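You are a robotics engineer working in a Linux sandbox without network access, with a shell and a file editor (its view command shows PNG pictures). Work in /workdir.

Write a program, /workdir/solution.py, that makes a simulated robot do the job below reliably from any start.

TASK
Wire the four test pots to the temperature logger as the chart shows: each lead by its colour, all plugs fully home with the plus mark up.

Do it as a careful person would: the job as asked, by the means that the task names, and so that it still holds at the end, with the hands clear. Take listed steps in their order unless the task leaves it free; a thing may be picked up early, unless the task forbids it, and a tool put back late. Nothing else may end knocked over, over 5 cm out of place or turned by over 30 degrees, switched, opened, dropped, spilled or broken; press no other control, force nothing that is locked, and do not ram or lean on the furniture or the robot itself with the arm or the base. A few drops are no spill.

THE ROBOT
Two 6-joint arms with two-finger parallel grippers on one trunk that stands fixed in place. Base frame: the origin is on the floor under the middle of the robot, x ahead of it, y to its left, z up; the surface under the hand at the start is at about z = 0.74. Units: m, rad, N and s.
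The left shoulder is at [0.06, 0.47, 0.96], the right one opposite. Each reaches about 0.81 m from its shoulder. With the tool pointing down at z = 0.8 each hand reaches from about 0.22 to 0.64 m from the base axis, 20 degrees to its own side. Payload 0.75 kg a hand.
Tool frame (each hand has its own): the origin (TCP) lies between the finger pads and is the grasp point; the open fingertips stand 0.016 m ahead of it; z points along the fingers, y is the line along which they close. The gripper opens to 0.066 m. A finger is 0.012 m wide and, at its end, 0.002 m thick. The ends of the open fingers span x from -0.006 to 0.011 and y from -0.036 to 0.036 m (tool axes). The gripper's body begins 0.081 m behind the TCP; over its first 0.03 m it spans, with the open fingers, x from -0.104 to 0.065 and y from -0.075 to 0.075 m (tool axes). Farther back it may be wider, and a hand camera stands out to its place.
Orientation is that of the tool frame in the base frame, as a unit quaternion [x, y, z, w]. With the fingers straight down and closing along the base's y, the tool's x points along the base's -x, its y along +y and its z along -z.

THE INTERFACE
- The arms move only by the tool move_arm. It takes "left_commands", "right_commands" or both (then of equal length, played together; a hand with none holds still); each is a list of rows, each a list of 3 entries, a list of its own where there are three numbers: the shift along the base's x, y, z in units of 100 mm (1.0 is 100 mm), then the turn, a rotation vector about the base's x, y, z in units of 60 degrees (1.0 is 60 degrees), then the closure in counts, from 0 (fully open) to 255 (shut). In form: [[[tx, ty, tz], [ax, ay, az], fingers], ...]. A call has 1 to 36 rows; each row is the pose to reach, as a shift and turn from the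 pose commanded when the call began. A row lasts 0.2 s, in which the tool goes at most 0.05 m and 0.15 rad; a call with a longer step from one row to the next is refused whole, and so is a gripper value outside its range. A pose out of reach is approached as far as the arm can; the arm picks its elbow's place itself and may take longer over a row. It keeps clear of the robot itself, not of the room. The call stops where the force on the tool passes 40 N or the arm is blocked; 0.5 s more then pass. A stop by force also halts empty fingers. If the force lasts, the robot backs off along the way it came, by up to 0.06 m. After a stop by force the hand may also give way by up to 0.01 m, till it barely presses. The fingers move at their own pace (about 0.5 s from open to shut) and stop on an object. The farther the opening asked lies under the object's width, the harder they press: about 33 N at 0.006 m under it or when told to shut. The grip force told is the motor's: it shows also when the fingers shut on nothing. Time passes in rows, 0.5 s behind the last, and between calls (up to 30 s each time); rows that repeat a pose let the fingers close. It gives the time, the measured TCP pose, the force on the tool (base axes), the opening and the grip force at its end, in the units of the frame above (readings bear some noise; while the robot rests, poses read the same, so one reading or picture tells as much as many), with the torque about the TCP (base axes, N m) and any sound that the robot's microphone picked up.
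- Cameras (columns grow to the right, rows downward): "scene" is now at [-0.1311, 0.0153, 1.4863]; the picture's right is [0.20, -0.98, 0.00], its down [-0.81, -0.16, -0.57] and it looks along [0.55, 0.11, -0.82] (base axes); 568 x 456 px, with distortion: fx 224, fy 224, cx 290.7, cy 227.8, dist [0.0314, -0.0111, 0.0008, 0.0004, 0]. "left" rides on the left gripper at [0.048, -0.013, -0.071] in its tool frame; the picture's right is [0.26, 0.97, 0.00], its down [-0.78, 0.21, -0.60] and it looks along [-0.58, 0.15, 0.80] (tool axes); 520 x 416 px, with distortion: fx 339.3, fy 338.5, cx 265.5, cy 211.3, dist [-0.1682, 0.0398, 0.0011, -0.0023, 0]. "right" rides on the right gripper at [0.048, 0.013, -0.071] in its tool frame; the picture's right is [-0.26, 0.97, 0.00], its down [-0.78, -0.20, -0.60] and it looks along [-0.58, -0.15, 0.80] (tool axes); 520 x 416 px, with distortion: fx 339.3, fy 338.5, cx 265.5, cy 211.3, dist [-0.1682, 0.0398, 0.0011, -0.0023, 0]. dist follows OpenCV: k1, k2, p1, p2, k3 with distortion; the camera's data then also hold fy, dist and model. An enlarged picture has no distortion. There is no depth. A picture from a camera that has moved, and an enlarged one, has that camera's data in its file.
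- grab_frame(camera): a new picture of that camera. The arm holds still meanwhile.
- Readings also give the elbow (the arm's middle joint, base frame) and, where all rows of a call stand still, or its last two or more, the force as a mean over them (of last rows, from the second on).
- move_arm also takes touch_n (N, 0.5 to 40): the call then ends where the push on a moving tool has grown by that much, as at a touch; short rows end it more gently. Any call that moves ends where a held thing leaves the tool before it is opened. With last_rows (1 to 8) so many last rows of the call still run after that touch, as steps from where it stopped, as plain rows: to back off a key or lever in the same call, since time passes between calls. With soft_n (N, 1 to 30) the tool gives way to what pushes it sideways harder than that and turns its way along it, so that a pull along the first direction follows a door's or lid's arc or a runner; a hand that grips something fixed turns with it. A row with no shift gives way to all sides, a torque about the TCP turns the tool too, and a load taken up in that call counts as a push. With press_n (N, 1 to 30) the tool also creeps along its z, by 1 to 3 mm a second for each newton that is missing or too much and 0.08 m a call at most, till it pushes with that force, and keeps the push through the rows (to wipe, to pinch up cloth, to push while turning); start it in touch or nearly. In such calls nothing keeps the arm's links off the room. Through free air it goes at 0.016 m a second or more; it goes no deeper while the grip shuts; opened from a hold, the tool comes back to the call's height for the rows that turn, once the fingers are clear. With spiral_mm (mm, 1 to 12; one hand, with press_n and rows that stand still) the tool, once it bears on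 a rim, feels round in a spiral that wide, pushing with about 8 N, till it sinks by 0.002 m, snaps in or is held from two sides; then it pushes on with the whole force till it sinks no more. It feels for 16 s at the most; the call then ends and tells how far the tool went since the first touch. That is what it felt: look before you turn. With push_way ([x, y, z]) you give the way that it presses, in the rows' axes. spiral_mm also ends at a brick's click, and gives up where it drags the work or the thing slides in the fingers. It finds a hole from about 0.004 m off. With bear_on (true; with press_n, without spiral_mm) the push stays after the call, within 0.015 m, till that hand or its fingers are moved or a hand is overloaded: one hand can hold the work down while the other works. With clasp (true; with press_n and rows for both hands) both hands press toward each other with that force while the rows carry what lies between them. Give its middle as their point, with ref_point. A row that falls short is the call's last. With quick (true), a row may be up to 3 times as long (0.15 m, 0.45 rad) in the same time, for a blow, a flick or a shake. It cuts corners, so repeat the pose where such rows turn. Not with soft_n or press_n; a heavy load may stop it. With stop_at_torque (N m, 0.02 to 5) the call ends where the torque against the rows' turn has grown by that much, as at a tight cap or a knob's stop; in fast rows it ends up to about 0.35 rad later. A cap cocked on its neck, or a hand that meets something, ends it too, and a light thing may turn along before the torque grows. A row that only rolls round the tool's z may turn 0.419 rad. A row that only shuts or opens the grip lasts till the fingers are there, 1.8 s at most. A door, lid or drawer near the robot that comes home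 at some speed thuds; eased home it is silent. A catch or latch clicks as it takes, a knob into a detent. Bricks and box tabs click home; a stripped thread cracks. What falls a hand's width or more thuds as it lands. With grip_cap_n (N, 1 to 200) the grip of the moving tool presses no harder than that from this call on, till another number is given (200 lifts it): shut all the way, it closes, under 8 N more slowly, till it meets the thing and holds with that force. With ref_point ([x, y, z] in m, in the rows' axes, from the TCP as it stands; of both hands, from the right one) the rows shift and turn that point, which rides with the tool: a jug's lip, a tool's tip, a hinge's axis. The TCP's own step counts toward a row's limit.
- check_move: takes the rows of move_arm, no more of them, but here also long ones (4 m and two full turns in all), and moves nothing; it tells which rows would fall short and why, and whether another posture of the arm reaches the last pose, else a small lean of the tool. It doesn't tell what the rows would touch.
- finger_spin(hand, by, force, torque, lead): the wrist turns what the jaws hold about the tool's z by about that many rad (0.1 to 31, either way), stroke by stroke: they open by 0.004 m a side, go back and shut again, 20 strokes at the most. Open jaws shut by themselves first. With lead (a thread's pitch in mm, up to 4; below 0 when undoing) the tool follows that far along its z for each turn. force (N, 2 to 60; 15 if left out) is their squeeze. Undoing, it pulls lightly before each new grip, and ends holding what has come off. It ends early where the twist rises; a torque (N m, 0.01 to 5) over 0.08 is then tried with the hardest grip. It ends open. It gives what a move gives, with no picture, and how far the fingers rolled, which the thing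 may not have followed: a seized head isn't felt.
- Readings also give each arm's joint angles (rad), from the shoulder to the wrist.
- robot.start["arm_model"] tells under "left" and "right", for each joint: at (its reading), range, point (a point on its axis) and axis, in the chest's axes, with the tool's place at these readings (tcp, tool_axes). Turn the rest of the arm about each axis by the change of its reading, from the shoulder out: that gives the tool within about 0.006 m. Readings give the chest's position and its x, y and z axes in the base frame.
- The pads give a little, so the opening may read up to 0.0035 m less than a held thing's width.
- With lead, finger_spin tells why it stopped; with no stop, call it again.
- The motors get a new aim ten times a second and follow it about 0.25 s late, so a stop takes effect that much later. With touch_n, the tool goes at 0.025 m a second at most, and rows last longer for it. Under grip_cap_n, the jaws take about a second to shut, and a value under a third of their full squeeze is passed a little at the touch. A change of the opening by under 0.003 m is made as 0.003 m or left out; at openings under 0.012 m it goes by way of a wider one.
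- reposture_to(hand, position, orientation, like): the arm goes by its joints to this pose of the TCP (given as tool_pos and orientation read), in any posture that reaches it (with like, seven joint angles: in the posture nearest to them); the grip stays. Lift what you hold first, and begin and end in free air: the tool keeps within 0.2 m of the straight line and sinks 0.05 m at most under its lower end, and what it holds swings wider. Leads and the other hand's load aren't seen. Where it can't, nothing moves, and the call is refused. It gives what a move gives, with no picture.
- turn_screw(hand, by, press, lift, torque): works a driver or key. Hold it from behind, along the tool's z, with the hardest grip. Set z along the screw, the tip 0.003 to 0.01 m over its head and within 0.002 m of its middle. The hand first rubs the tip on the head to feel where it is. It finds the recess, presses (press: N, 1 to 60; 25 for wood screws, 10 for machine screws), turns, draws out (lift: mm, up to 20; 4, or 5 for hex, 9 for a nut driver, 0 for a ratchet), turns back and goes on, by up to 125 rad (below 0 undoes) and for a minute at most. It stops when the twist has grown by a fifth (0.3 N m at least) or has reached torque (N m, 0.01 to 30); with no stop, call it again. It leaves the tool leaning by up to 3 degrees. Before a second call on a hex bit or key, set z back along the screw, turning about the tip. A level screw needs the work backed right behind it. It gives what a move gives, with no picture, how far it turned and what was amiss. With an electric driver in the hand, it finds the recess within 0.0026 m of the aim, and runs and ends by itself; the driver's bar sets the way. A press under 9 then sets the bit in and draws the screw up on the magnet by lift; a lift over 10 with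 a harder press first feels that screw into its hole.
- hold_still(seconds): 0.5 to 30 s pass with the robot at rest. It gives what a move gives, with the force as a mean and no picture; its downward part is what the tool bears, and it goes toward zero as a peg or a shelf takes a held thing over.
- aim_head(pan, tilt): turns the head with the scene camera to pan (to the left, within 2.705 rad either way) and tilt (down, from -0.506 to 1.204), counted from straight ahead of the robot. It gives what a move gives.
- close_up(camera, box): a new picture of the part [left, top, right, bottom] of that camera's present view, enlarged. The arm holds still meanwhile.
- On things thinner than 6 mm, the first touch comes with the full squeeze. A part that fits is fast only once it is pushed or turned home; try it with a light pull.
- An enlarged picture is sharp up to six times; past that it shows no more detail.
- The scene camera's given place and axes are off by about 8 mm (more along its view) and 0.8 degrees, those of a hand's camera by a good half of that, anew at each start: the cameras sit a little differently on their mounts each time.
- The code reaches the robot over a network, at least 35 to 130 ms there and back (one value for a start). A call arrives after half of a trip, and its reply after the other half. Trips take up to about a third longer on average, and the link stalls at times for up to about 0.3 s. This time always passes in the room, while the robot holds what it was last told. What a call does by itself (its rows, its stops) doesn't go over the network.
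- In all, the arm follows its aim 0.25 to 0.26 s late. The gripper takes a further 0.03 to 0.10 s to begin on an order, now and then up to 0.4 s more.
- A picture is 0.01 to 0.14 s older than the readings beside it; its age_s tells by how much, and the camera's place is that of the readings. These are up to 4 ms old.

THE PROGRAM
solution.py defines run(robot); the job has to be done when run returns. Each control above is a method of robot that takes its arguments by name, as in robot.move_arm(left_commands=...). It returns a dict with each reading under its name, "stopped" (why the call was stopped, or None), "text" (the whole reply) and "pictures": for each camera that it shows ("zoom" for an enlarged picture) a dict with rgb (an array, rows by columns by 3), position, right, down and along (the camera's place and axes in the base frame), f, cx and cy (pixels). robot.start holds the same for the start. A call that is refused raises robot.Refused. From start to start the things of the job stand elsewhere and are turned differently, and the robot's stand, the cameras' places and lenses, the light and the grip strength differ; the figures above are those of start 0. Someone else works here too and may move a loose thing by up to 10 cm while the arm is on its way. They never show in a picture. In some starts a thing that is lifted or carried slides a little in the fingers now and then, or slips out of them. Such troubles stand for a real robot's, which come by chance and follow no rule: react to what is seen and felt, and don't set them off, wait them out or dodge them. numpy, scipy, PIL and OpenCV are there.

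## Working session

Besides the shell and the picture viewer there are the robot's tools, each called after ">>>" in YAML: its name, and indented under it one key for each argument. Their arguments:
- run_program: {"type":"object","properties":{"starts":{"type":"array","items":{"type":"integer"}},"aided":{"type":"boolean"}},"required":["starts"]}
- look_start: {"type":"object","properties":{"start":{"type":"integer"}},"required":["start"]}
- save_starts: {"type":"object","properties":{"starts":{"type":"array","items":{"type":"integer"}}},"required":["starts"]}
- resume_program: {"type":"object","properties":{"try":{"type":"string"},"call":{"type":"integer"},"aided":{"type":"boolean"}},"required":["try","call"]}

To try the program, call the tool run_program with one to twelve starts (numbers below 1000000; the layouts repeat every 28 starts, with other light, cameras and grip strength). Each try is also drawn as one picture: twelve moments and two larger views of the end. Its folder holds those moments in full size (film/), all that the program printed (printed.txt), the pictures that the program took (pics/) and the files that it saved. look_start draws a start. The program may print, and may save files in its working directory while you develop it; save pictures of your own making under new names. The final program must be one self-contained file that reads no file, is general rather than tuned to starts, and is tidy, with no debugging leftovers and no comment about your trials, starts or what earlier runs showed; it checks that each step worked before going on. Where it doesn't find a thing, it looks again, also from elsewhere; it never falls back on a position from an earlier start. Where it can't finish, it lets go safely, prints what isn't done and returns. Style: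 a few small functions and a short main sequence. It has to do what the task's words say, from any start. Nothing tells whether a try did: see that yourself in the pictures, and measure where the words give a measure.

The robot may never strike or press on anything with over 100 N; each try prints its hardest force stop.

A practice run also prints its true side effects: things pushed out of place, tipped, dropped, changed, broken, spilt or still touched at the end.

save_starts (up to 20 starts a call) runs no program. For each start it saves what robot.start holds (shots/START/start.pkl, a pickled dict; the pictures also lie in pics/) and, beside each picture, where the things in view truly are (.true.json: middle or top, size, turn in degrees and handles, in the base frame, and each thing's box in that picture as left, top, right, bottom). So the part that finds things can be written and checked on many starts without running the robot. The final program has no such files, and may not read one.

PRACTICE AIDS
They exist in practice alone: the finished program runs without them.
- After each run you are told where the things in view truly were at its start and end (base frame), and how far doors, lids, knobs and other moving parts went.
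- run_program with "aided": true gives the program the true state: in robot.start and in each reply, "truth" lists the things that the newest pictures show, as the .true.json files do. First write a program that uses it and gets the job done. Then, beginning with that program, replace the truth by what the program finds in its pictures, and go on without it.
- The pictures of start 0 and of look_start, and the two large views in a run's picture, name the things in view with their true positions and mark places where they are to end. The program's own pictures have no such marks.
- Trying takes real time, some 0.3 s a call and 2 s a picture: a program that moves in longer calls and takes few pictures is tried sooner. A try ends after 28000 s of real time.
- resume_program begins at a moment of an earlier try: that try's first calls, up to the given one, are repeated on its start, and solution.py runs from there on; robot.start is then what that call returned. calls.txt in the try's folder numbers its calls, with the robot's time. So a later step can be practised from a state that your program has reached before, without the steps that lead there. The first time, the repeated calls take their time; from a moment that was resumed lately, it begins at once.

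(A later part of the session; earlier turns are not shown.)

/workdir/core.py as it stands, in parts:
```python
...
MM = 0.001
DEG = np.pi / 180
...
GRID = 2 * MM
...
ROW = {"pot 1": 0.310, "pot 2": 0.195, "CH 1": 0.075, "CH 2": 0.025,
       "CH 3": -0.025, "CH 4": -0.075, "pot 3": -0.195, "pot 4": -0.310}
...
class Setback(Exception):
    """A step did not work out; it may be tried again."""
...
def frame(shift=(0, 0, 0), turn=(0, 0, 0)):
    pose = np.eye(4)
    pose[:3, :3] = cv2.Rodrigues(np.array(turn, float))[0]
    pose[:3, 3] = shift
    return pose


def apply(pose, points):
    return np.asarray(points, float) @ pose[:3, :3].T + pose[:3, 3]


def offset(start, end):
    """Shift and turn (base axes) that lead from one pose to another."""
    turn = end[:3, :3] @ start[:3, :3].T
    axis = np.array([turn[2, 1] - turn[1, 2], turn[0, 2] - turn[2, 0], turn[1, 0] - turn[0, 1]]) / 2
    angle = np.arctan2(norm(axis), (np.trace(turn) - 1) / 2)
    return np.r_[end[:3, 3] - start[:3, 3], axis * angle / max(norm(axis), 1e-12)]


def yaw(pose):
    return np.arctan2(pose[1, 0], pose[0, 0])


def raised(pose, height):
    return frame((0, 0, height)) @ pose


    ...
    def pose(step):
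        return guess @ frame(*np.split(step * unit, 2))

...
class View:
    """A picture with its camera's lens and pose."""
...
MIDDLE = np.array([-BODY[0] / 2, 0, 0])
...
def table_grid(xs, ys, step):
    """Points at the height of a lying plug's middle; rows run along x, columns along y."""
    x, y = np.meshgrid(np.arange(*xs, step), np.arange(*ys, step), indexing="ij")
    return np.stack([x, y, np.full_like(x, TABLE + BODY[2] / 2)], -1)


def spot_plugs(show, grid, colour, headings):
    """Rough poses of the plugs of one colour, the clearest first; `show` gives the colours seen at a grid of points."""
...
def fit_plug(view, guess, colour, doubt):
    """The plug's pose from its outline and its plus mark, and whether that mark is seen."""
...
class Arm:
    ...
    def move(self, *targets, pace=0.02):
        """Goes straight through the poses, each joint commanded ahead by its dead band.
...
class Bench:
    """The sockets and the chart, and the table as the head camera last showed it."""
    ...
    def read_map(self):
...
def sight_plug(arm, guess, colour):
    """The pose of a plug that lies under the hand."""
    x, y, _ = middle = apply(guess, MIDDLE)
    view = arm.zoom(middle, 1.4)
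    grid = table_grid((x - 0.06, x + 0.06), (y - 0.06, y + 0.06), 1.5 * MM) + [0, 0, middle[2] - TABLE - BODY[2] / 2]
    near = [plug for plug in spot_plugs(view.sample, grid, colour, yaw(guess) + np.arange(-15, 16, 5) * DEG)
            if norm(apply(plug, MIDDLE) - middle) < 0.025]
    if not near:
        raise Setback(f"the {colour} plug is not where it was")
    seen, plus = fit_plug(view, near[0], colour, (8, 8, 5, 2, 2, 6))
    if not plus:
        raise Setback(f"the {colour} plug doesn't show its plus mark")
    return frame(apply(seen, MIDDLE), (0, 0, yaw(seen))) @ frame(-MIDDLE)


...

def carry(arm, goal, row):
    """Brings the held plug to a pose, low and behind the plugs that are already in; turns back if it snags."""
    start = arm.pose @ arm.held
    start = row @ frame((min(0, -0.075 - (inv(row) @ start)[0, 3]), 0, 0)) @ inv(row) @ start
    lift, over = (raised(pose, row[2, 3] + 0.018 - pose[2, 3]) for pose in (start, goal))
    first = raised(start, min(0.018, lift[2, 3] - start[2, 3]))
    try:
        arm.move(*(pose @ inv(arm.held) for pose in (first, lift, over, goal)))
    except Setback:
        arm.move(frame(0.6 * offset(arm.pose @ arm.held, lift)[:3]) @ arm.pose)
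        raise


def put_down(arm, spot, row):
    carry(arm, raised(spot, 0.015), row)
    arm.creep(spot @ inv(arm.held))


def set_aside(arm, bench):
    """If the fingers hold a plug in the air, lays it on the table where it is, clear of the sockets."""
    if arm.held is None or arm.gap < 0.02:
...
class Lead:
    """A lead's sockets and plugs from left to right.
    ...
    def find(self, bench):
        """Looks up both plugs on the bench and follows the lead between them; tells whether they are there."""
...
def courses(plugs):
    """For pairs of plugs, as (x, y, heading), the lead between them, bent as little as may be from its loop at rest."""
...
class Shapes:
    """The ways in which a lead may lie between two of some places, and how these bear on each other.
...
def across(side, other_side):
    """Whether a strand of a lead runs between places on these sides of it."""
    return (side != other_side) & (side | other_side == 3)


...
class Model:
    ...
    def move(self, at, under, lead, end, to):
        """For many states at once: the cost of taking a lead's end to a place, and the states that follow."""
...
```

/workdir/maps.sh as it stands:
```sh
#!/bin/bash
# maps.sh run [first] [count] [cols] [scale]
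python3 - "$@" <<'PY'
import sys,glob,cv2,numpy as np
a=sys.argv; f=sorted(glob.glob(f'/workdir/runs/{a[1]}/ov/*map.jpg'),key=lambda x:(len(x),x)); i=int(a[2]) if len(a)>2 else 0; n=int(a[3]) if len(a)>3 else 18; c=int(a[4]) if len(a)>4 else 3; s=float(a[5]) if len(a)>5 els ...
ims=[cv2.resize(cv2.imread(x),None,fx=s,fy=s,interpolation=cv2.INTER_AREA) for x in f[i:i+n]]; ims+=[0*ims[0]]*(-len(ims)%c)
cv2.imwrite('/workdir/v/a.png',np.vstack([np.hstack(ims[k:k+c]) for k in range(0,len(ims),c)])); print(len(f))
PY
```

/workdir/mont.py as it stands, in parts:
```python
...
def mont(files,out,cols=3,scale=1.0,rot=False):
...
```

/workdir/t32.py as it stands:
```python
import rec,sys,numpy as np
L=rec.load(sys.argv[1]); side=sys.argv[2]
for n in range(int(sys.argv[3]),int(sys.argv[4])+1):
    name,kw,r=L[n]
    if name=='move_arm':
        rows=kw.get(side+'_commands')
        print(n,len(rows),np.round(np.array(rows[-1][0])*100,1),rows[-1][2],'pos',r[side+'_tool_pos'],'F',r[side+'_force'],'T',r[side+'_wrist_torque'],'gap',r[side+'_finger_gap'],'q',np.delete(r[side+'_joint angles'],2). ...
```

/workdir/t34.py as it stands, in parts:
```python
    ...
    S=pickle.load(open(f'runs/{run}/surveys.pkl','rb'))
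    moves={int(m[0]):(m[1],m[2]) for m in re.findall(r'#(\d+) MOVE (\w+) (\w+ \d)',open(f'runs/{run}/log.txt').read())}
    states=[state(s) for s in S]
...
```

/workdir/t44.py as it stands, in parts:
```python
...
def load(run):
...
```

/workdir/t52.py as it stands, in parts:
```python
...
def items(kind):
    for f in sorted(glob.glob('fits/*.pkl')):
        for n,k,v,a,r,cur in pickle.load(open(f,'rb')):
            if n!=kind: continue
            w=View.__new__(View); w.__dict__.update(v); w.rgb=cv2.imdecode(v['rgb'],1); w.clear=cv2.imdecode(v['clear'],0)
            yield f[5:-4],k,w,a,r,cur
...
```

```bash
cd /workdir && for r in 030_start310 031_start338 033_start366 041_start394; do echo $r; grep PLAN runs/$r/log.txt | head -7 | cut -c1-190; done; ./maps.sh 033_start366 0 9 3 0.62
```

```text
030_start310
#20 PLAN [g<p,p<g] n15 c24.8 gL>39,-12(4.3) yR>* yL>* pL>43,-2 pR>* pL>* gL>34,-2 gR>39,-8 gL>39,20 gR>* gL>* oR>39,4 oL>34,10 oR>* oL>*
#44 PLAN [g<p] n14 c20.6 pL>43,-2 pR>* pL>* yR>* gL>34,-2 gR>39,-8 yL>* gL>39,20 gR>* gL>* oR>39,4 oL>34,10 oR>* oL>*
#70 PLAN [g<p] n13 c19.3 pR>* pL>* yR>* gL>34,-2 gR>39,-8 yL>* gL>39,20 gR>* gL>* oR>39,4 oL>34,10 oR>* oL>*
#115 PLAN [g<p] n13 c19.4 pL>39,-0 pL>* yR>* gL>34,-2 gR>39,-8 yL>* gL>39,20 gR>* gL>* oR>39,4 oL>34,10 oR>* oL>*
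#144 PLAN [g<p] n12 c17.8 pL>* gL>34,-2 gR>39,-8 yR>* yL>* gL>39,20 gR>* gL>* oR>39,4 oL>34,10 oR>* oL>*
#153 PLAN [g<p] n12 c18.1 pL>* gL>34,-2 gR>39,-8 yR>* yL>* gL>39,20 gR>* gL>* oR>39,4 oL>34,10 oR>* oL>*
#162 PLAN [g<p] n12 c18.6 pL>* gL>34,-2 gR>39,-8 yR>* yL>* gL>39,20 gR>* gL>* oR>39,4 oL>34,10 oR>* oL>*
031_start338
#26 PLAN [g<p,p<g] n17 c29.7 gL>35,-12(5.4) pR>40,-22 pL>35,-4 pL>* pR>* yR>* oR>31,26 gL>31,-6 gR>35,-12 yL>* gL>35,16 gR>* gL>* oR>31,2 oL>31,10 oR>* oL>*
#53 PLAN [g<p] n15 c24.0 pL>44,-0 pL>* pR>* yR>* oR>31,26 gL>31,-6 gR>35,-12 yL>* gL>35,16 gR>* gL>* oR>31,2 oL>31,10 oR>* oL>*
#82 PLAN [g<p] n14 c23.1 pL>* pR>* yR>* oR>31,26 gL>31,-6 gR>35,-12 yL>* gL>35,16 gR>* gL>* oR>31,2 oL>31,10 oR>* oL>*
#125 PLAN [g<p] n13 c20.6 pR>* yR>* oR>31,26 gL>31,-6 gR>35,-12 yL>* gL>35,16 gR>* gL>* oR>31,2 oL>31,10 oR>* oL>*
#188 PLAN [] n12 c18.6 yR>* oR>31,26 gR>31,-18 yL>* gL>31,2 gR>35,-4 gL>* gR>* oR>35,4 oL>31,10 oR>* oL>*
#233 PLAN [p<y] n11 c17.0 oR>31,26 gR>31,-18 yL>* gL>31,2 gR>35,-4 gL>* gR>* oR>35,4 oL>31,10 oR>* oL>*
#257 PLAN [p<y] n9 c15.5 gL>31,-2 yL>* gR>35,-8 gL>* gR>* oR>35,4 oL>31,10 oR>* oL>*
033_start366
#26 PLAN [g<p,p<g] n18 c29.1 gL>38,-16(5.0) pR>47,-24 yR>* yL>* pL>38,-0 pR>43,-6 pL>* pR>* gL>34,-6 gR>38,-12 gL>38,16 oR>34,22 gR>* gL>* oR>34,2 oL>34,10 oR>* oL>*
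#51 PLAN [g<p] n17 c24.1 pR>47,-20 pL>47,-0 pR>43,-10 pL>* pR>* gL>34,-6 yR>* yL>* gR>38,-12 gL>38,16 oR>34,22 gR>* gL>* oR>34,2 oL>34,10 oR>* oL>*
#76 PLAN [g<p] n16 c23.1 pL>47,-0 pR>43,-10 pL>* pR>* yR>* gL>34,-6 yL>* gR>38,-12 gL>38,16 oR>34,22 gR>* gL>* oR>34,2 oL>34,10 oR>* oL>*
#102 PLAN [g<p] n15 c22.1 pR>43,-10 pL>* pR>* gL>34,-6 gR>38,-12 yR>* yL>* gL>38,16 oR>34,22 gR>* gL>* oR>34,2 oL>34,10 oR>* oL>*
#130 PLAN [g<p] n14 c20.5 pL>* pR>* gL>34,-6 gR>38,-12 yR>* yL>* gL>38,16 oR>34,22 gR>* gL>* oR>34,2 oL>34,10 oR>* oL>*
#176 PLAN [y<p] n13 c19.3 pR>* gL>34,-6 gR>38,-12 yR>* yL>* gL>38,16 oR>34,22 gR>* gL>* oR>34,2 oL>34,10 oR>* oL>*
#219 PLAN [] n12 c18.7 gL>34,-6 gR>38,-12 yR>* yL>* gL>38,16 gR>* oR>34,22 gL>* oR>34,2 oL>34,10 oR>* oL>*
041_start394
#26 PLAN [g<p,p<g] n15 c27.5 gL>37,-12(5.1) yR>* yL>* pL>37,4 pR>* pL>* gL>33,-6 gR>37,-12 gL>37,16 gR>* gL>* oR>37,4 oL>33,10 oR>* oL>*
#51 PLAN [g<p] n14 c22.4 pL>42,2 pR>* pL>* gL>33,-6 gR>37,-12 yR>* yL>* gL>37,16 gR>* gL>* oR>37,4 oL>33,10 oR>* oL>*
#77 PLAN [g<p] n14 c21.9 pR>42,-22 pL>* pR>* gL>33,-6 gR>37,-12 yR>* yL>* gL>37,16 gR>* gL>* oR>37,4 oL>33,10 oR>* oL>*
#103 PLAN [g<p] n14 c21.2 pR>37,-4 pL>* pR>* gL>33,-6 gR>37,-12 yR>* yL>* gL>37,16 gR>* gL>* oR>37,4 oL>33,10 oR>* oL>*
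#128 PLAN [g<p] n13 c19.0 pL>* pR>* gL>33,-6 gR>37,-12 yR>* yL>* gL>37,16 gR>* gL>* oR>37,4 oL>33,10 oR>* oL>*
#174 PLAN [y<p] n12 c17.7 pR>* gL>33,-6 gR>37,-12 yR>* yL>* gL>37,16 gR>* gL>* oR>37,4 oL>33,10 oR>* oL>*
#220 PLAN [g<p] n12 c56.5 yR>* yL>* oR>37,4 oL>37,12 oR>46,-8 oL>* gR>37,-24 gL>37,8(19.4) oR>* gR>33,-2(9.1) gL>*(10.5) gR>*(3.5)
21
```

View /workdir/v/a.png

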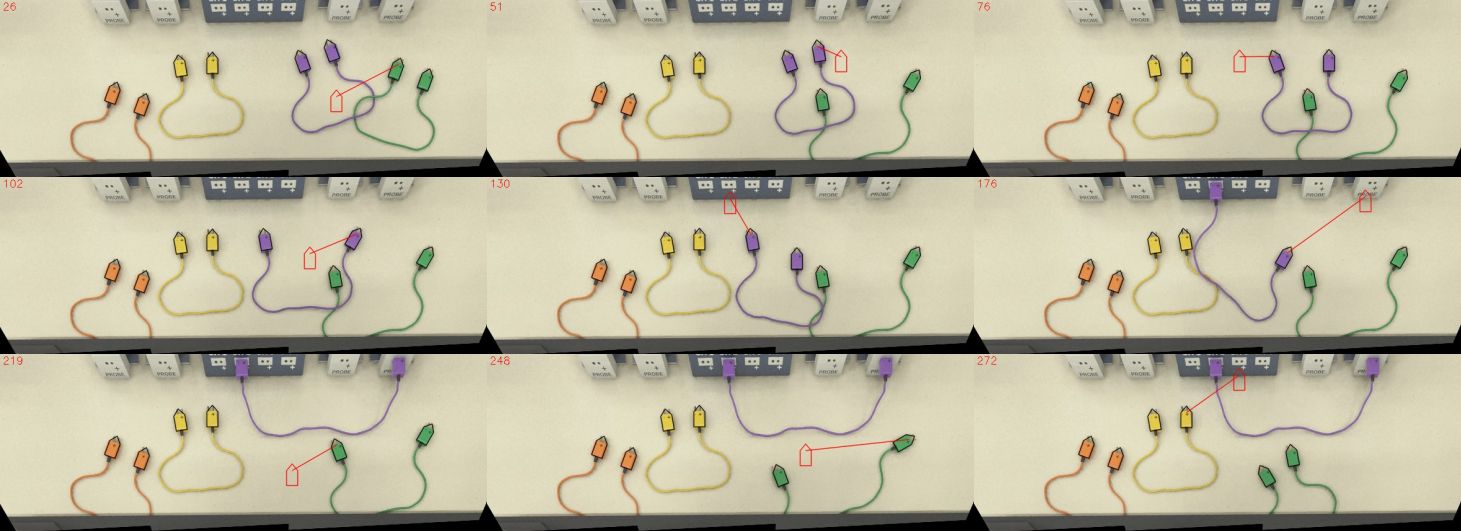

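```bash
cd /workdir && grep -B3 "pick FAILED" runs/041_start396/log.txt runs/041_start405/log.txt | cut -c1-150; cat > t60.py <<'E'
import sys,rec,cv2,mont,glob
ims=[]
for a in sys.argv[1:]:
    run,ns=a.split(':'); R=rec.load(run)
    for n in ns.split(','):
        f=glob.glob(f'runs/{run}/ov/{int(n):03d}plug*.jpg')
        ims.append(f[0] if f else R[int(n)][2]['pictures']['zoom']['rgb'][::-1,::-1,::-1].copy())
mont.mont(ims,'v/a.png',4,0.75)
E
```

```text
runs/041_start396/log.txt-#453 MOVE green pot 2 from [374.  44.] 20 to socket
runs/041_start396/log.txt-#453  pick left green 26 tip 1.8
runs/041_start396/log.txt-#455 sight_plug FAILED the green plug is not where it was
runs/041_start396/log.txt:#455 pick FAILED the green plug is not where it was
--
runs/041_start396/log.txt-#462 MOVE green pot 2 from [374.  44.] 20 to socket
runs/041_start396/log.txt-#462  pick left green 30 tip 1.8
runs/041_start396/log.txt-#464 sight_plug FAILED the green plug is not where it was
runs/041_start396/log.txt:#464 pick FAILED the green plug is not where it was
--
runs/041_start405/log.txt-#38    creep 4 [ 0.8 -0.8 -2. ] [-0.9  0.8  1. ] [2.1 4.1 2.8]
runs/041_start405/log.txt-#42    creep 4 [ -0.9   0.8 -11. ] [ 0.1  1.7 -0.8] [-0.3  3.  -0.6]
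runs/041_start405/log.txt-#44 sight_held FAILED the green plug's outline is unclear
runs/041_start405/log.txt:#44 pick FAILED the green plug's outline is unclear
```

```bash
cd /workdir && python t60.py 041_start396:455,464,473 041_start405:44 041_start394:721,762,793,1128
```

```text
(no output)
```

View /workdir/v/a.png

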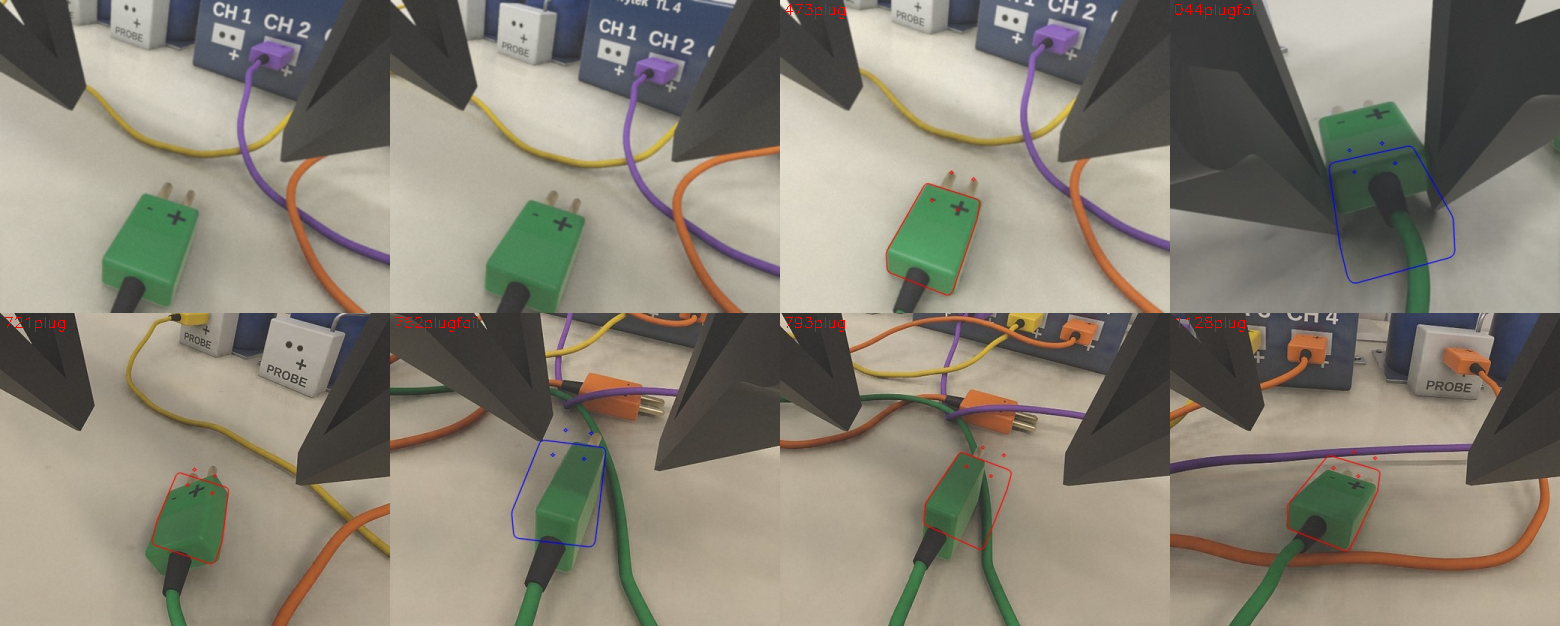

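```bash
cd /workdir && grep -A12 "^#471 MOVE" runs/041_start396/log.txt | cut -c1-150 | head -8; grep "bearings" runs/041_start396/log.txt runs/041_start405/log.txt; grep -A8 "^#2[0-9] MOVE" runs/041_start405/log.txt | cut -c1-150; python t32.py 041_start405 right 33 43 | cut -c1-150; python - <<'E'
import re,glob,numpy as np
D=[]
for f in glob.glob('/workdir/runs/0[34]*/log.txt'):
    t=open(f).read()
    for m in re.finditer(r'pick (\w+) .*\n#\d+    plug \[(.*?)\] (-?\d+)',t): D.append([*map(float,m[2].split()),float(m[3])])
D=np.array(D); print(len(D)); print(np.percentile(abs(D),[50,90,99,100],axis=0).round(1)); print(np.percentile(np.hypot(D[:,0],D[:,1]),[50,90,99,100]))
E
```

```text
#471 MOVE green pot 2 from [374.  44.] 20 to socket
#471  pick left green 22 tip 1.8
#473    plug [-11.2  10.5 -14. ] -3 q [1.31, -0.45, 1.12]
#475    plug [ 2.5 -2.   3.1] 1 q [1.4, -0.46, 0.98]
#478    plug [0.9 0.1 0.1] 0 q [1.39, -0.47, 0.96]
#480    creep 1 [ 0.6 -0.1 -3.3] [ 0.6 -0.5  0.4] [-3.6  7.3  3.3]
#484    creep 4 [  0.6  -0.5 -11.6] [-0.5 -0.  -2.1] [ 0.8 -3.6  0.3]
#486   held [ 0.1  0.9 -2.2] [0.9 3.5 0.2] gap 0.0238
runs/041_start396/log.txt:#19 bearings left [-17.4 -11.3  -2. ] err [-1.4  1.2 -2.4  3.6  4.  -0.4] mount [ 4.3 -7.4  1.9]
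runs/041_start396/log.txt:#22 bearings right [-22.1  -1.4  -0.3] err [ 0.4  0.5 -0.9 -1.6  1.5 -3.2] mount [ 5.  -1.7 -3.7]
runs/041_start405/log.txt:#19 bearings left [-5.4 17.   2.8] err [ 1.  -0.1 -0.1 -2.5  0.1  4.6] mount [ 0.9  0.1 -3.1]
runs/041_start405/log.txt:#22 bearings right [-11.1  21.8  -3.4] err [-0.6  0.   0.   1.5 -0.  -2.7] mount [ 0.4 -4.2 -4.1]
#26 MOVE green pot 2 from [ 397. -279.] -30 to [ 365. -160.]
#26  pick right green 26 tip 1.8
#28    plug [-0.2  1.2 -1.2] -1 q [2.09, -0.72, 0.76]
#30    plug [-0.4 -0.2  0.1] 0 q [2.08, -0.75, 0.69]
#33    plug [-0.3 -0.2  0.3] 0 q [2.08, -0.77, 0.66]
#38    creep 4 [ 0.8 -0.8 -2. ] [-0.9  0.8  1. ] [2.1 4.1 2.8]
#42    creep 4 [ -0.9   0.8 -11. ] [ 0.1  1.7 -0.8] [-0.3  3.  -0.6]
#44 sight_held FAILED the green plug's outline is unclear
#44 pick FAILED the green plug's outline is unclear
34 3 [ 1.9  7.2 -3.2] 120 pos [0.3698, -0.2423, 0.7722] F [-4.3, -6.2, 4.2] T [-0.2, 0.02, -0.1] gap 0.0351 q [0.867, 0.475, 2.077, -0.806, 0.661, 2.0
35 1 [ 0.8 -0.8 -2. ] 120 pos [0.3703, -0.2412, 0.7708] F [-3.3, -3.4, 4.3] T [-0.2, 0.03, -0.14] gap 0.0351 q [0.867, 0.478, 2.077, -0.813, 0.654, 2.
36 1 [ 0.3 -1.9 -0.6] 120 pos [0.3713, -0.2411, 0.7708] F [-2.5, -2.1, 4.3] T [-0.23, 0.06, -0.16] gap 0.0351 q [0.866, 0.478, 2.075, -0.815, 0.653, 2
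37 1 [-0.7 -2.  -0.6] 120 pos [0.3724, -0.2407, 0.771] F [0.9, 1.5, 4.2] T [-0.22, 0.01, -0.17] gap 0.0351 q [0.864, 0.478, 2.075, -0.824, 0.648, 2.09
38 1 [-1.9 -2.3 -0.8] 120 pos [0.3715, -0.2438, 0.7692] F [2.1, 4.1, 2.8] T [-0.23, 0.0, -0.15] gap 0.0351 q [0.86, 0.48, 2.087, -0.834, 0.639, 2.103]
39 1 [-0.7  0.7 -8. ] 120 pos [0.3709, -0.2446, 0.762] F [-0.1, 0.0, 4.2] T [-0.2, 0.01, -0.17] gap 0.0351 q [0.86, 0.499, 2.087, -0.855, 0.627, 2.133
40 1 [-0.4  1.7 -3.9] 120 pos [0.3705, -0.2445, 0.7589] F [-1.0, -2.8, 8.1] T [-0.13, 0.14, -0.14] gap 0.0354 q [0.862, 0.508, 2.087, -0.866, 0.623, 2
41 1 [-0.   1.6 -0.8] 120 pos [0.3705, -0.2445, 0.7588] F [-5.1, -6.6, 11.1] T [-0.06, 0.17, 0.0] gap 0.0356 q [0.862, 0.508, 2.087, -0.866, 0.623, 2.
42 2 [ 4.  -1.1  9.3] 120 pos [0.3704, -0.2446, 0.7589] F [-0.3, 3.0, -0.6] T [-0.17, 0.0, -0.13] gap 0.0351 q [0.862, 0.508, 2.087, -0.866, 0.625, 2.
43 1 [0. 0. 0.] 255 pos [0.3707, -0.2446, 0.7591] F [0.8, 0.5, 0.2] T [-0.08, -0.03, -0.05] gap 0.0239 q [0.86, 0.508, 2.087, -0.866, 0.623, 2.142] No
861
[[ 2.4  2.3  2.5  2. ]
 [ 6.4  7.7  4.7  5. ]
 [12.5 16.5 11.   8. ]
 [18.2 32.3 20.  16. ]]
[ 3.94588393  9.73498844 18.57846635 32.7001529 ]
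```

```bash
cd /workdir && cat > t61.py <<'E'
# per move: features of other loose plugs and how far they were displaced
import sys,pickle,core,t28,re,glob,numpy as np,time
from core import *
out=[]
for f in sorted(glob.glob('runs/0[234]*/surveys.pkl'))[int(sys.argv[1])::2]:
    run=f.split('/')[1]
    if run[:3] not in ('029','031','033','036','041'): continue
    S=pickle.load(open(f,'rb')); t=open(f'runs/{run}/log.txt').read()
    moves={int(m[1]):m for m in re.finditer(r'#(\d+) MOVE (\w+) (\w+ \d) from \[ *(\S+) +(\S+?) *\] \S+ to (socket|\[.*?\])',t)}
    fails=[int(m[1]) for m in re.finditer(r'#(\d+) \w+ FAILED',t)]
    states=[]
    for n,row,tiles in S[:26]:
        b=Bench.__new__(Bench); b.row=row; b.chart=t28.CHART; b.tiles=[]
        for tl in tiles:
            v=View.__new__(View); v.__dict__.update(tl); b.tiles.append(v)
        b.sockets={k:row@frame((0,y,0)) for k,y in ROW.items()}
        b.grid=table_grid((0.18,row[0,3]+0.06),(-0.6,0.7),GRID); b.read_map()
        leads=[Lead(b,c) for c in t28.CHART]
        for l in leads: l.home={0,1}; l.ok=l.find(b)
        states.append((n,row,[dict(colour=l.colour,names=l.names,ends=l.ends,loose=l.loose,line=l.line,goals=l.goals) for l in leads],moves[n].groups() if n in moves else None))
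    out.append((run,states,fails)); pickle.dump(out,open(f'mv{sys.argv[1]}.pkl','wb'))
E
(time python t61.py 0) 2>&1 | tail -3 & (python t61.py 1) 2>&1 | tail -3; wait
```

```text
Still running in the background as job /tmp/bash_jobs.1000/9338dc7c0d96 (pid 13043).
```

```bash
cd /workdir && cat > t62.py <<'E'
import pickle,numpy as np,core
from core import *
R=pickle.load(open('mv0.pkl','rb'))+pickle.load(open('mv1.pkl','rb'))
P3=lambda T: np.array([*T[:2,3],yaw(T)])
rows=[]
for run,states,fails in R:
    for (n,row,A,mv),(n2,_,B,_) in zip(states,states[1:]):
        if mv is None or any(n<f<=n2 for f in fails): continue
        i=[l['colour'] for l in A].index(mv[1]); e=A[i]['names'].index(mv[2])
        if len(B[i]['ends'])<2 or A[i]['line'] is None or B[i]['line'] is None: continue
        a=np.array([P3(T) for T in A[i]['ends']]); b=np.array([P3(T) for T in B[i]['ends']])
        for j in range(4):
            if j==i: continue
            for k in A[j]['loose']:
                if k not in B[j]['loose']: continue
                p,q=A[j]['ends'][k],B[j]['ends'][k]; d=norm(apply(p,MIDDLE)-apply(q,MIDDLE)); dx=(apply(q,MIDDLE)-apply(p,MIDDLE))[:2]
                plugs=np.array([a,b]); sh=Shapes(plugs,np.array([A[i]['line'],courses(plugs)[1]]),P3(p)[None])
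                s0,s1=sh.side[:,0]; r0,r1=sh.room[:,0]
                passes=(a[e,1]-p[1,3])*(b[e,1]-p[1,3])<0
                rows.append((run,n,mv[1][0]+'LR'[e],A[j]['colour'][0]+'LR'[k],d,*dx,s0,s1,r0,r1,passes,a[e,0]-p[0,3],b[e,0]-p[0,3],mv[5]=='socket',bool(across(s0,s1)),abs(yaw(inv(p)@q))/DEG))
pickle.dump(rows,open('mvrows.pkl','wb'))
import collections
G=collections.defaultdict(list)
for r in rows:
    run,n,m,o,d,dx,dy,s0,s1,r0,r1,passes,xa,xb,sock,sw,turn=r
    key=('sweep' if sw else '-', 'pass' if passes else '-', 'behind' if passes and xa<0.04 else '-', 'front' if s1==0 else 'in' if s1==3 else 'side')
    G[key].append(d)
for k,v in sorted(G.items()): v=np.array(v); print(k,len(v),(v>0.008).sum(),(v>0.02).sum(),round(v.max(),3))
for r in rows:
    run,n,m,o,d,dx,dy,s0,s1,r0,r1,passes,xa,xb,sock,sw,turn=r
    if d>0.022: print(run,n,m,o,np.round(np.array([dx,dy])*100,1),'side',s0,s1,'room',round(r0*100,1),round(r1*100,1),'pass' if passes else '',round(xa*100),round(xb*100),'*' if sock else '',round(turn))
E
python t62.py
```

```text
('-', '-', '-', 'front') 220 0 0 0.002
('-', '-', '-', 'in') 32 1 0 0.009
('-', '-', '-', 'side') 1687 2 1 0.046
('-', 'pass', '-', 'front') 65 7 6 0.059
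('-', 'pass', '-', 'in') 3 0 0 0.003
('-', 'pass', '-', 'side') 3 0 0 0.0
('-', 'pass', 'behind', 'front') 10 3 2 0.057
('-', 'pass', 'behind', 'in') 1 0 0 0.004
('-', 'pass', 'behind', 'side') 5 0 0 0.004
('sweep', '-', '-', 'front') 12 4 3 0.046
('sweep', '-', '-', 'in') 8 0 0 0.002
('sweep', '-', '-', 'side') 19 16 11 0.092
('sweep', 'pass', '-', 'side') 9 1 0 0.008
('sweep', 'pass', 'behind', 'in') 43 1 1 0.059
('sweep', 'pass', 'behind', 'side') 20 0 0 0.002
029_start280 126 pR gR [ 2.  -3.8] side 1 0 room 5.5 4.2 pass 0 17 * 10
029_start297 20 pL yR [-2.2 -4. ] side 2 2 room 3.4 6.3  3 7 * 0
031_start343 101 yL pL [-0.4  9.2] side 3 1 room 3.9 8.7  5 16 * 60
031_start360 153 pR gL [ 2.8 -2. ] side 1 0 room 5.5 3.4 pass 5 17 * 10
033_start381 148 pR yR [ 1.  -2.4] side 3 2 room 2.5 5.9  0 13 * 10
033_start388 151 pR gL [ 2.  -2.6] side 1 0 room 5.0 4.8 pass 5 17 * 0
036_start391 235 pR gR [ 1.2 -2. ] side 1 0 room 11.3 4.3 pass 6 17 * 0
041_start394 174 pR gL [ 4.2 -3.8] side 1 0 room 5.5 4.5 pass 1 17 * 0
041_start394 664 gL oR [-2.4  5.4] side 2 3 room 2.7 7.3 pass 3 -3  20
029_start298 385 yR oL [ 2.6 -5.8] side 3 2 room 2.8 4.0  -6 14 * 20
031_start354 156 oR yL [ 1.8 -4. ] side 3 2 room 4.3 2.6  10 13  0
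031_start354 207 oR yR [ 0.2 -3.6] side 3 2 room 3.2 1.1  6 14 * 0
031_start362 198 gL pR [1.4 8.2] side 3 1 room 4.0 6.3  10 6  10
033_start364 152 pR gL [ 3.4 -4.8] side 1 0 room 5.0 8.3 pass 5 22 * 20
033_start382 164 oL yL [1. 5.] side 3 1 room 1.9 2.7  10 13  30
033_start390 260 gL pR [1.4 7.2] side 3 1 room 4.7 5.2  10 6  0
036_start419 233 pR gR [ 1.4 -2. ] side 1 0 room 11.0 4.3 pass 6 17 * 0
041_start395 51 yR oR [ 0.4 -2.4] side 3 2 room 3.9 2.1  10 13 * 10
041_start402 83 yL pL [0.6 4.2] side 3 1 room 3.7 3.7  7 17 * 30
041_start405 143 pR gL [ 2.2 -4. ] side 3 0 room 2.4 4.9  7 18 * 0
041_start405 229 yR oR [-0.6 -3.2] side 3 2 room 3.2 2.8  5 17 * 20
```

```bash
cd /workdir && python - <<'E'
import pickle,numpy as np
rows=pickle.load(open('mvrows.pkl','rb'))
L=[]
for r in rows:
    run,n,m,o,d,dx,dy,s0,s1,r0,r1,passes,xa,xb,sock,sw,turn=r
    if s1==0 and (passes or sw): L.append((round(r1*100,1),round(xa*100),round(d*100,1),m+o,int(s0)))
L.sort()
print(*[f'{a}/{b}:{c}{"!" if c>1.5 else ""}' for a,b,c,_,_ in L])
E
```

```text
2.200000047683716/8:0.3 2.5/9:0.0 2.9000000953674316/5:0.0 2.9000000953674316/9:0.2 3.4000000953674316/-4:0.3 3.4000000953674316/5:3.4! 3.4000000953674316/9:0.0 3.5/0:0.0 3.5/0:0.2 3.5/4:0.0 3.5999999046325684/4:0.0 3.5999999046325684/6:0.0 3.700000047683716/4:0.0 3.700000047683716/9:0.0 3.700000047683716/13:0.0 3.799999952316284/4:1.3 3.799999952316284/5:0.0 3.799999952316284/11:1.1 3.799999952316284/12:0.2 3.9000000953674316/6:0.0 3.9000000953674316/11:2.1! 4.0/4:0.0 4.0/5:0.0 4.0/9:0.0 4.0/12:0.0 4.099999904632568/4:0.0 4.099999904632568/4:0.0 4.099999904632568/6:0.0 4.199999809265137/0:4.3! 4.199999809265137/8:0.2 4.199999809265137/10:0.0 4.300000190734863/1:1.5 4.300000190734863/6:2.3! 4.300000190734863/6:2.4! 4.300000190734863/9:0.0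 4.400000095367432/4:0.0 4.400000095367432/4:0.0 4.400000095367432/5:0.0 4.5/1:5.7! 4.5/4:0.0 4.699999809265137/8:0.0 4.800000190734863/5:3.3! 4.800000190734863/8:0.0 4.900000095367432/7:4.6! 4.900000095367432/11:0.0 5.0/-5:0.0 5.0/3:0.0 5.0/5:2.0! 5.199999809265137/0:2.2! 5.199999809265137/11:0.0 5.5/11:0.0 5.599999904632568/10:0.0 6.599999904632568/6:0.2 6.599999904632568/17:0.0 6.900000095367432/9:0.0 6.900000095367432/12:0.0 6.900000095367432/13:0.0 7.0/10:0.0 7.0/12:0.0 7.199999809265137/6:0.2 7.199999809265137/11:0.0 7.300000190734863/13:0.0 7.400000095367432/8:0.0 7.400000095367432/11:0.0 7.400000095367432/13:0.0 7.400000095367432/16:0.2 7.5/9:0.0 7.5/9:0.0 7.5/10:0.0 7.5/11:0.0 7.599999904632568/10:0.0 7.599999904632568/15:0.0 7.699999809265137/9:0.0 7.699999809265137/13:0.0 8.0/4:0.0 8.0/13:0.0 8.0/13:0.0 8.100000381469727/9:0.2 8.100000381469727/10:0.0 8.100000381469727/14:0.0 8.199999809265137/10:0.0 8.199999809265137/12:0.0 8.300000190734863/5:0.0 8.300000190734863/5:5.9! 8.300000190734863/16:0.0 8.699999809265137/8:0.0 9.800000190734863/7:0.0
```

```bash
cd /workdir && cat > t63.py <<'E'
import pickle,numpy as np,core,collections
from core import *
R=pickle.load(open('mv0.pkl','rb'))+pickle.load(open('mv1.pkl','rb'))
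C=collections.defaultdict(list); N=0
for run,states,fails in R:
    for (n,row,A,mv),(n2,_,B,_) in zip(states,states[1:]):
        if mv is None or any(n<f<=n2 for f in fails) or mv[5]!='socket': continue
        i=[l['colour'] for l in A].index(mv[1]); e=A[i]['names'].index(mv[2]); N+=1
        a=A[i]['ends'][e][:2,3]; g=A[i]['goals'][e][:2,3]-[0.09,0]
        if a[0]>g[0]-0.02: continue
        s=np.sign(g[1]-a[1]); tags=set(); worst=0
        for j in range(4):
            if j==i: continue
            for k in A[j]['loose']:
                p=apply(A[j]['ends'][k],MIDDLE)[:2]; d=norm(apply(B[j]['ends'][k],MIDDLE)[:2]-p); u=(p[1]-a[1])*s; W=abs(g[1]-a[1])
                if not -0.04<u<W: continue
                xd=a[0]+(g[0]-a[0])*np.clip(u/W,0,1)
                if p[0]>xd-0.02: C['triangle'].append((run[-3:],n,round(d*100)))
                elif p[0]>a[0]-0.09 and u>0: C['behind'].append((run[-3:],n,round(d*100)))
print(N)
for k,v in C.items(): print(k,len(v),[x for x in v if x[2]>1])
print(C['triangle'])
E
python t63.py
```

```text
336
behind 35 [('280', 126, 4), ('353', 173, 2), ('360', 153, 3), ('388', 151, 3), ('394', 174, 6), ('364', 152, 6)]
triangle 8 []
[('363', 93, 0), ('391', 55, 0), ('391', 54, 0), ('447', 53, 0), ('298', 141, 0), ('363', 81, 0), ('419', 51, 0), ('475', 57, 0)]
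```

```bash
cd /workdir && python - <<'E'
s=open('core.py').read()
old=s[s.index('def carry(arm, goal, row):'):s.index('def put_down(')]
new='''def carry(arm, goal, row):
    """Brings the held plug to a pose, low and behind the plugs that are already in; turns back if it snags.

    The way forward is made early, which keeps the trailing lead off the plugs that lie farther back.
    """
    start = arm.pose @ arm.held
    start = row @ frame((min(0, -0.075 - (inv(row) @ start)[0, 3]), 0, 0)) @ inv(row) @ start
    lift, over = (raised(pose, row[2, 3] + 0.018 - pose[2, 3]) for pose in (start, goal))
    first = raised(start, min(0.018, lift[2, 3] - start[2, 3]))
    way = offset(lift, over)
    part = np.r_[max(way[0], 0), way[1:] * np.clip(way[0] / (abs(way[1]) + MM), 0, 1)]
    corner = frame(lift[:3, 3] + part[:3], part[3:]) @ frame(-lift[:3, 3]) @ lift
    try:
        arm.move(*(pose @ inv(arm.held) for pose in (first, lift, corner, over, goal)))
    except Setback:
        arm.move(frame(0.6 * offset(arm.pose @ arm.held, lift)[:3]) @ arm.pose)
        raise


'''
s=s.replace(old,new)
old=s[s.index('    near = [plug for plug in spot_plugs(view.sample'):s.index('    if not plus:\n        raise Setback(f"the {colour} plug doesn')]
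new='''    plugs = spot_plugs(view.sample, grid, colour, yaw(guess) + np.arange(-15, 16, 5) * DEG)
    misses = [norm(apply(plug, MIDDLE) - middle) for plug in plugs]
    if min(misses, default=np.inf) > 0.04:
        raise Setback(f"the {colour} plug is not where it was")
    seen, plus = fit_plug(view, plugs[np.argmin(misses)], colour, (8, 8, 5, 2, 2, 6))
'''
s=s.replace(old,new)
open('core.py','w').write(s)
E
sed -n '/^def sight_plug/,/^def sight_held/p' core.py; python - <<'E'
import sys; sys.path.insert(0,'/workdir')
import rec,core,numpy as np
from core import *
# what the 396 pictures give
R=rec.load('041_start396')
for n,t in ((455,26),(464,30),(473,22)):
    view=View(R[n][2]['pictures']['zoom']); r=R[n-1][2]
    tool=frame(r['left_tool_pos'],Rotation.from_quat(r['left_orientation']).as_rotvec()); print(n,r['left_tool_pos'],r['left_joint angles'])
E
```

```text
def sight_plug(arm, guess, colour):
    """The pose of a plug that lies under the hand."""
    x, y, _ = middle = apply(guess, MIDDLE)
    view = arm.zoom(middle, 1.4)
    grid = table_grid((x - 0.06, x + 0.06), (y - 0.06, y + 0.06), 1.5 * MM) + [0, 0, middle[2] - TABLE - BODY[2] / 2]
    plugs = spot_plugs(view.sample, grid, colour, yaw(guess) + np.arange(-15, 16, 5) * DEG)
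    misses = [norm(apply(plug, MIDDLE) - middle) for plug in plugs]
    if min(misses, default=np.inf) > 0.04:
        raise Setback(f"the {colour} plug is not where it was")
    seen, plus = fit_plug(view, plugs[np.argmin(misses)], colour, (8, 8, 5, 2, 2, 6))
    if not plus:
        raise Setback(f"the {colour} plug doesn't show its plus mark")
    return frame(apply(seen, MIDDLE), (0, 0, yaw(seen))) @ frame(-MIDDLE)


def sight_held(arm, colour):
455 [0.3254, 0.0128, 0.8136] [1.246, 0.756, 0.0, 1.36, -0.654, 1.059, 1.871]
464 [0.3229, 0.0112, 0.8135] [1.276, 0.766, 0.0, 1.37, -0.737, 1.072, 1.941]
473 [0.3271, 0.0146, 0.8113] [1.222, 0.75, 0.0, 1.353, -0.581, 1.049, 1.812]
```

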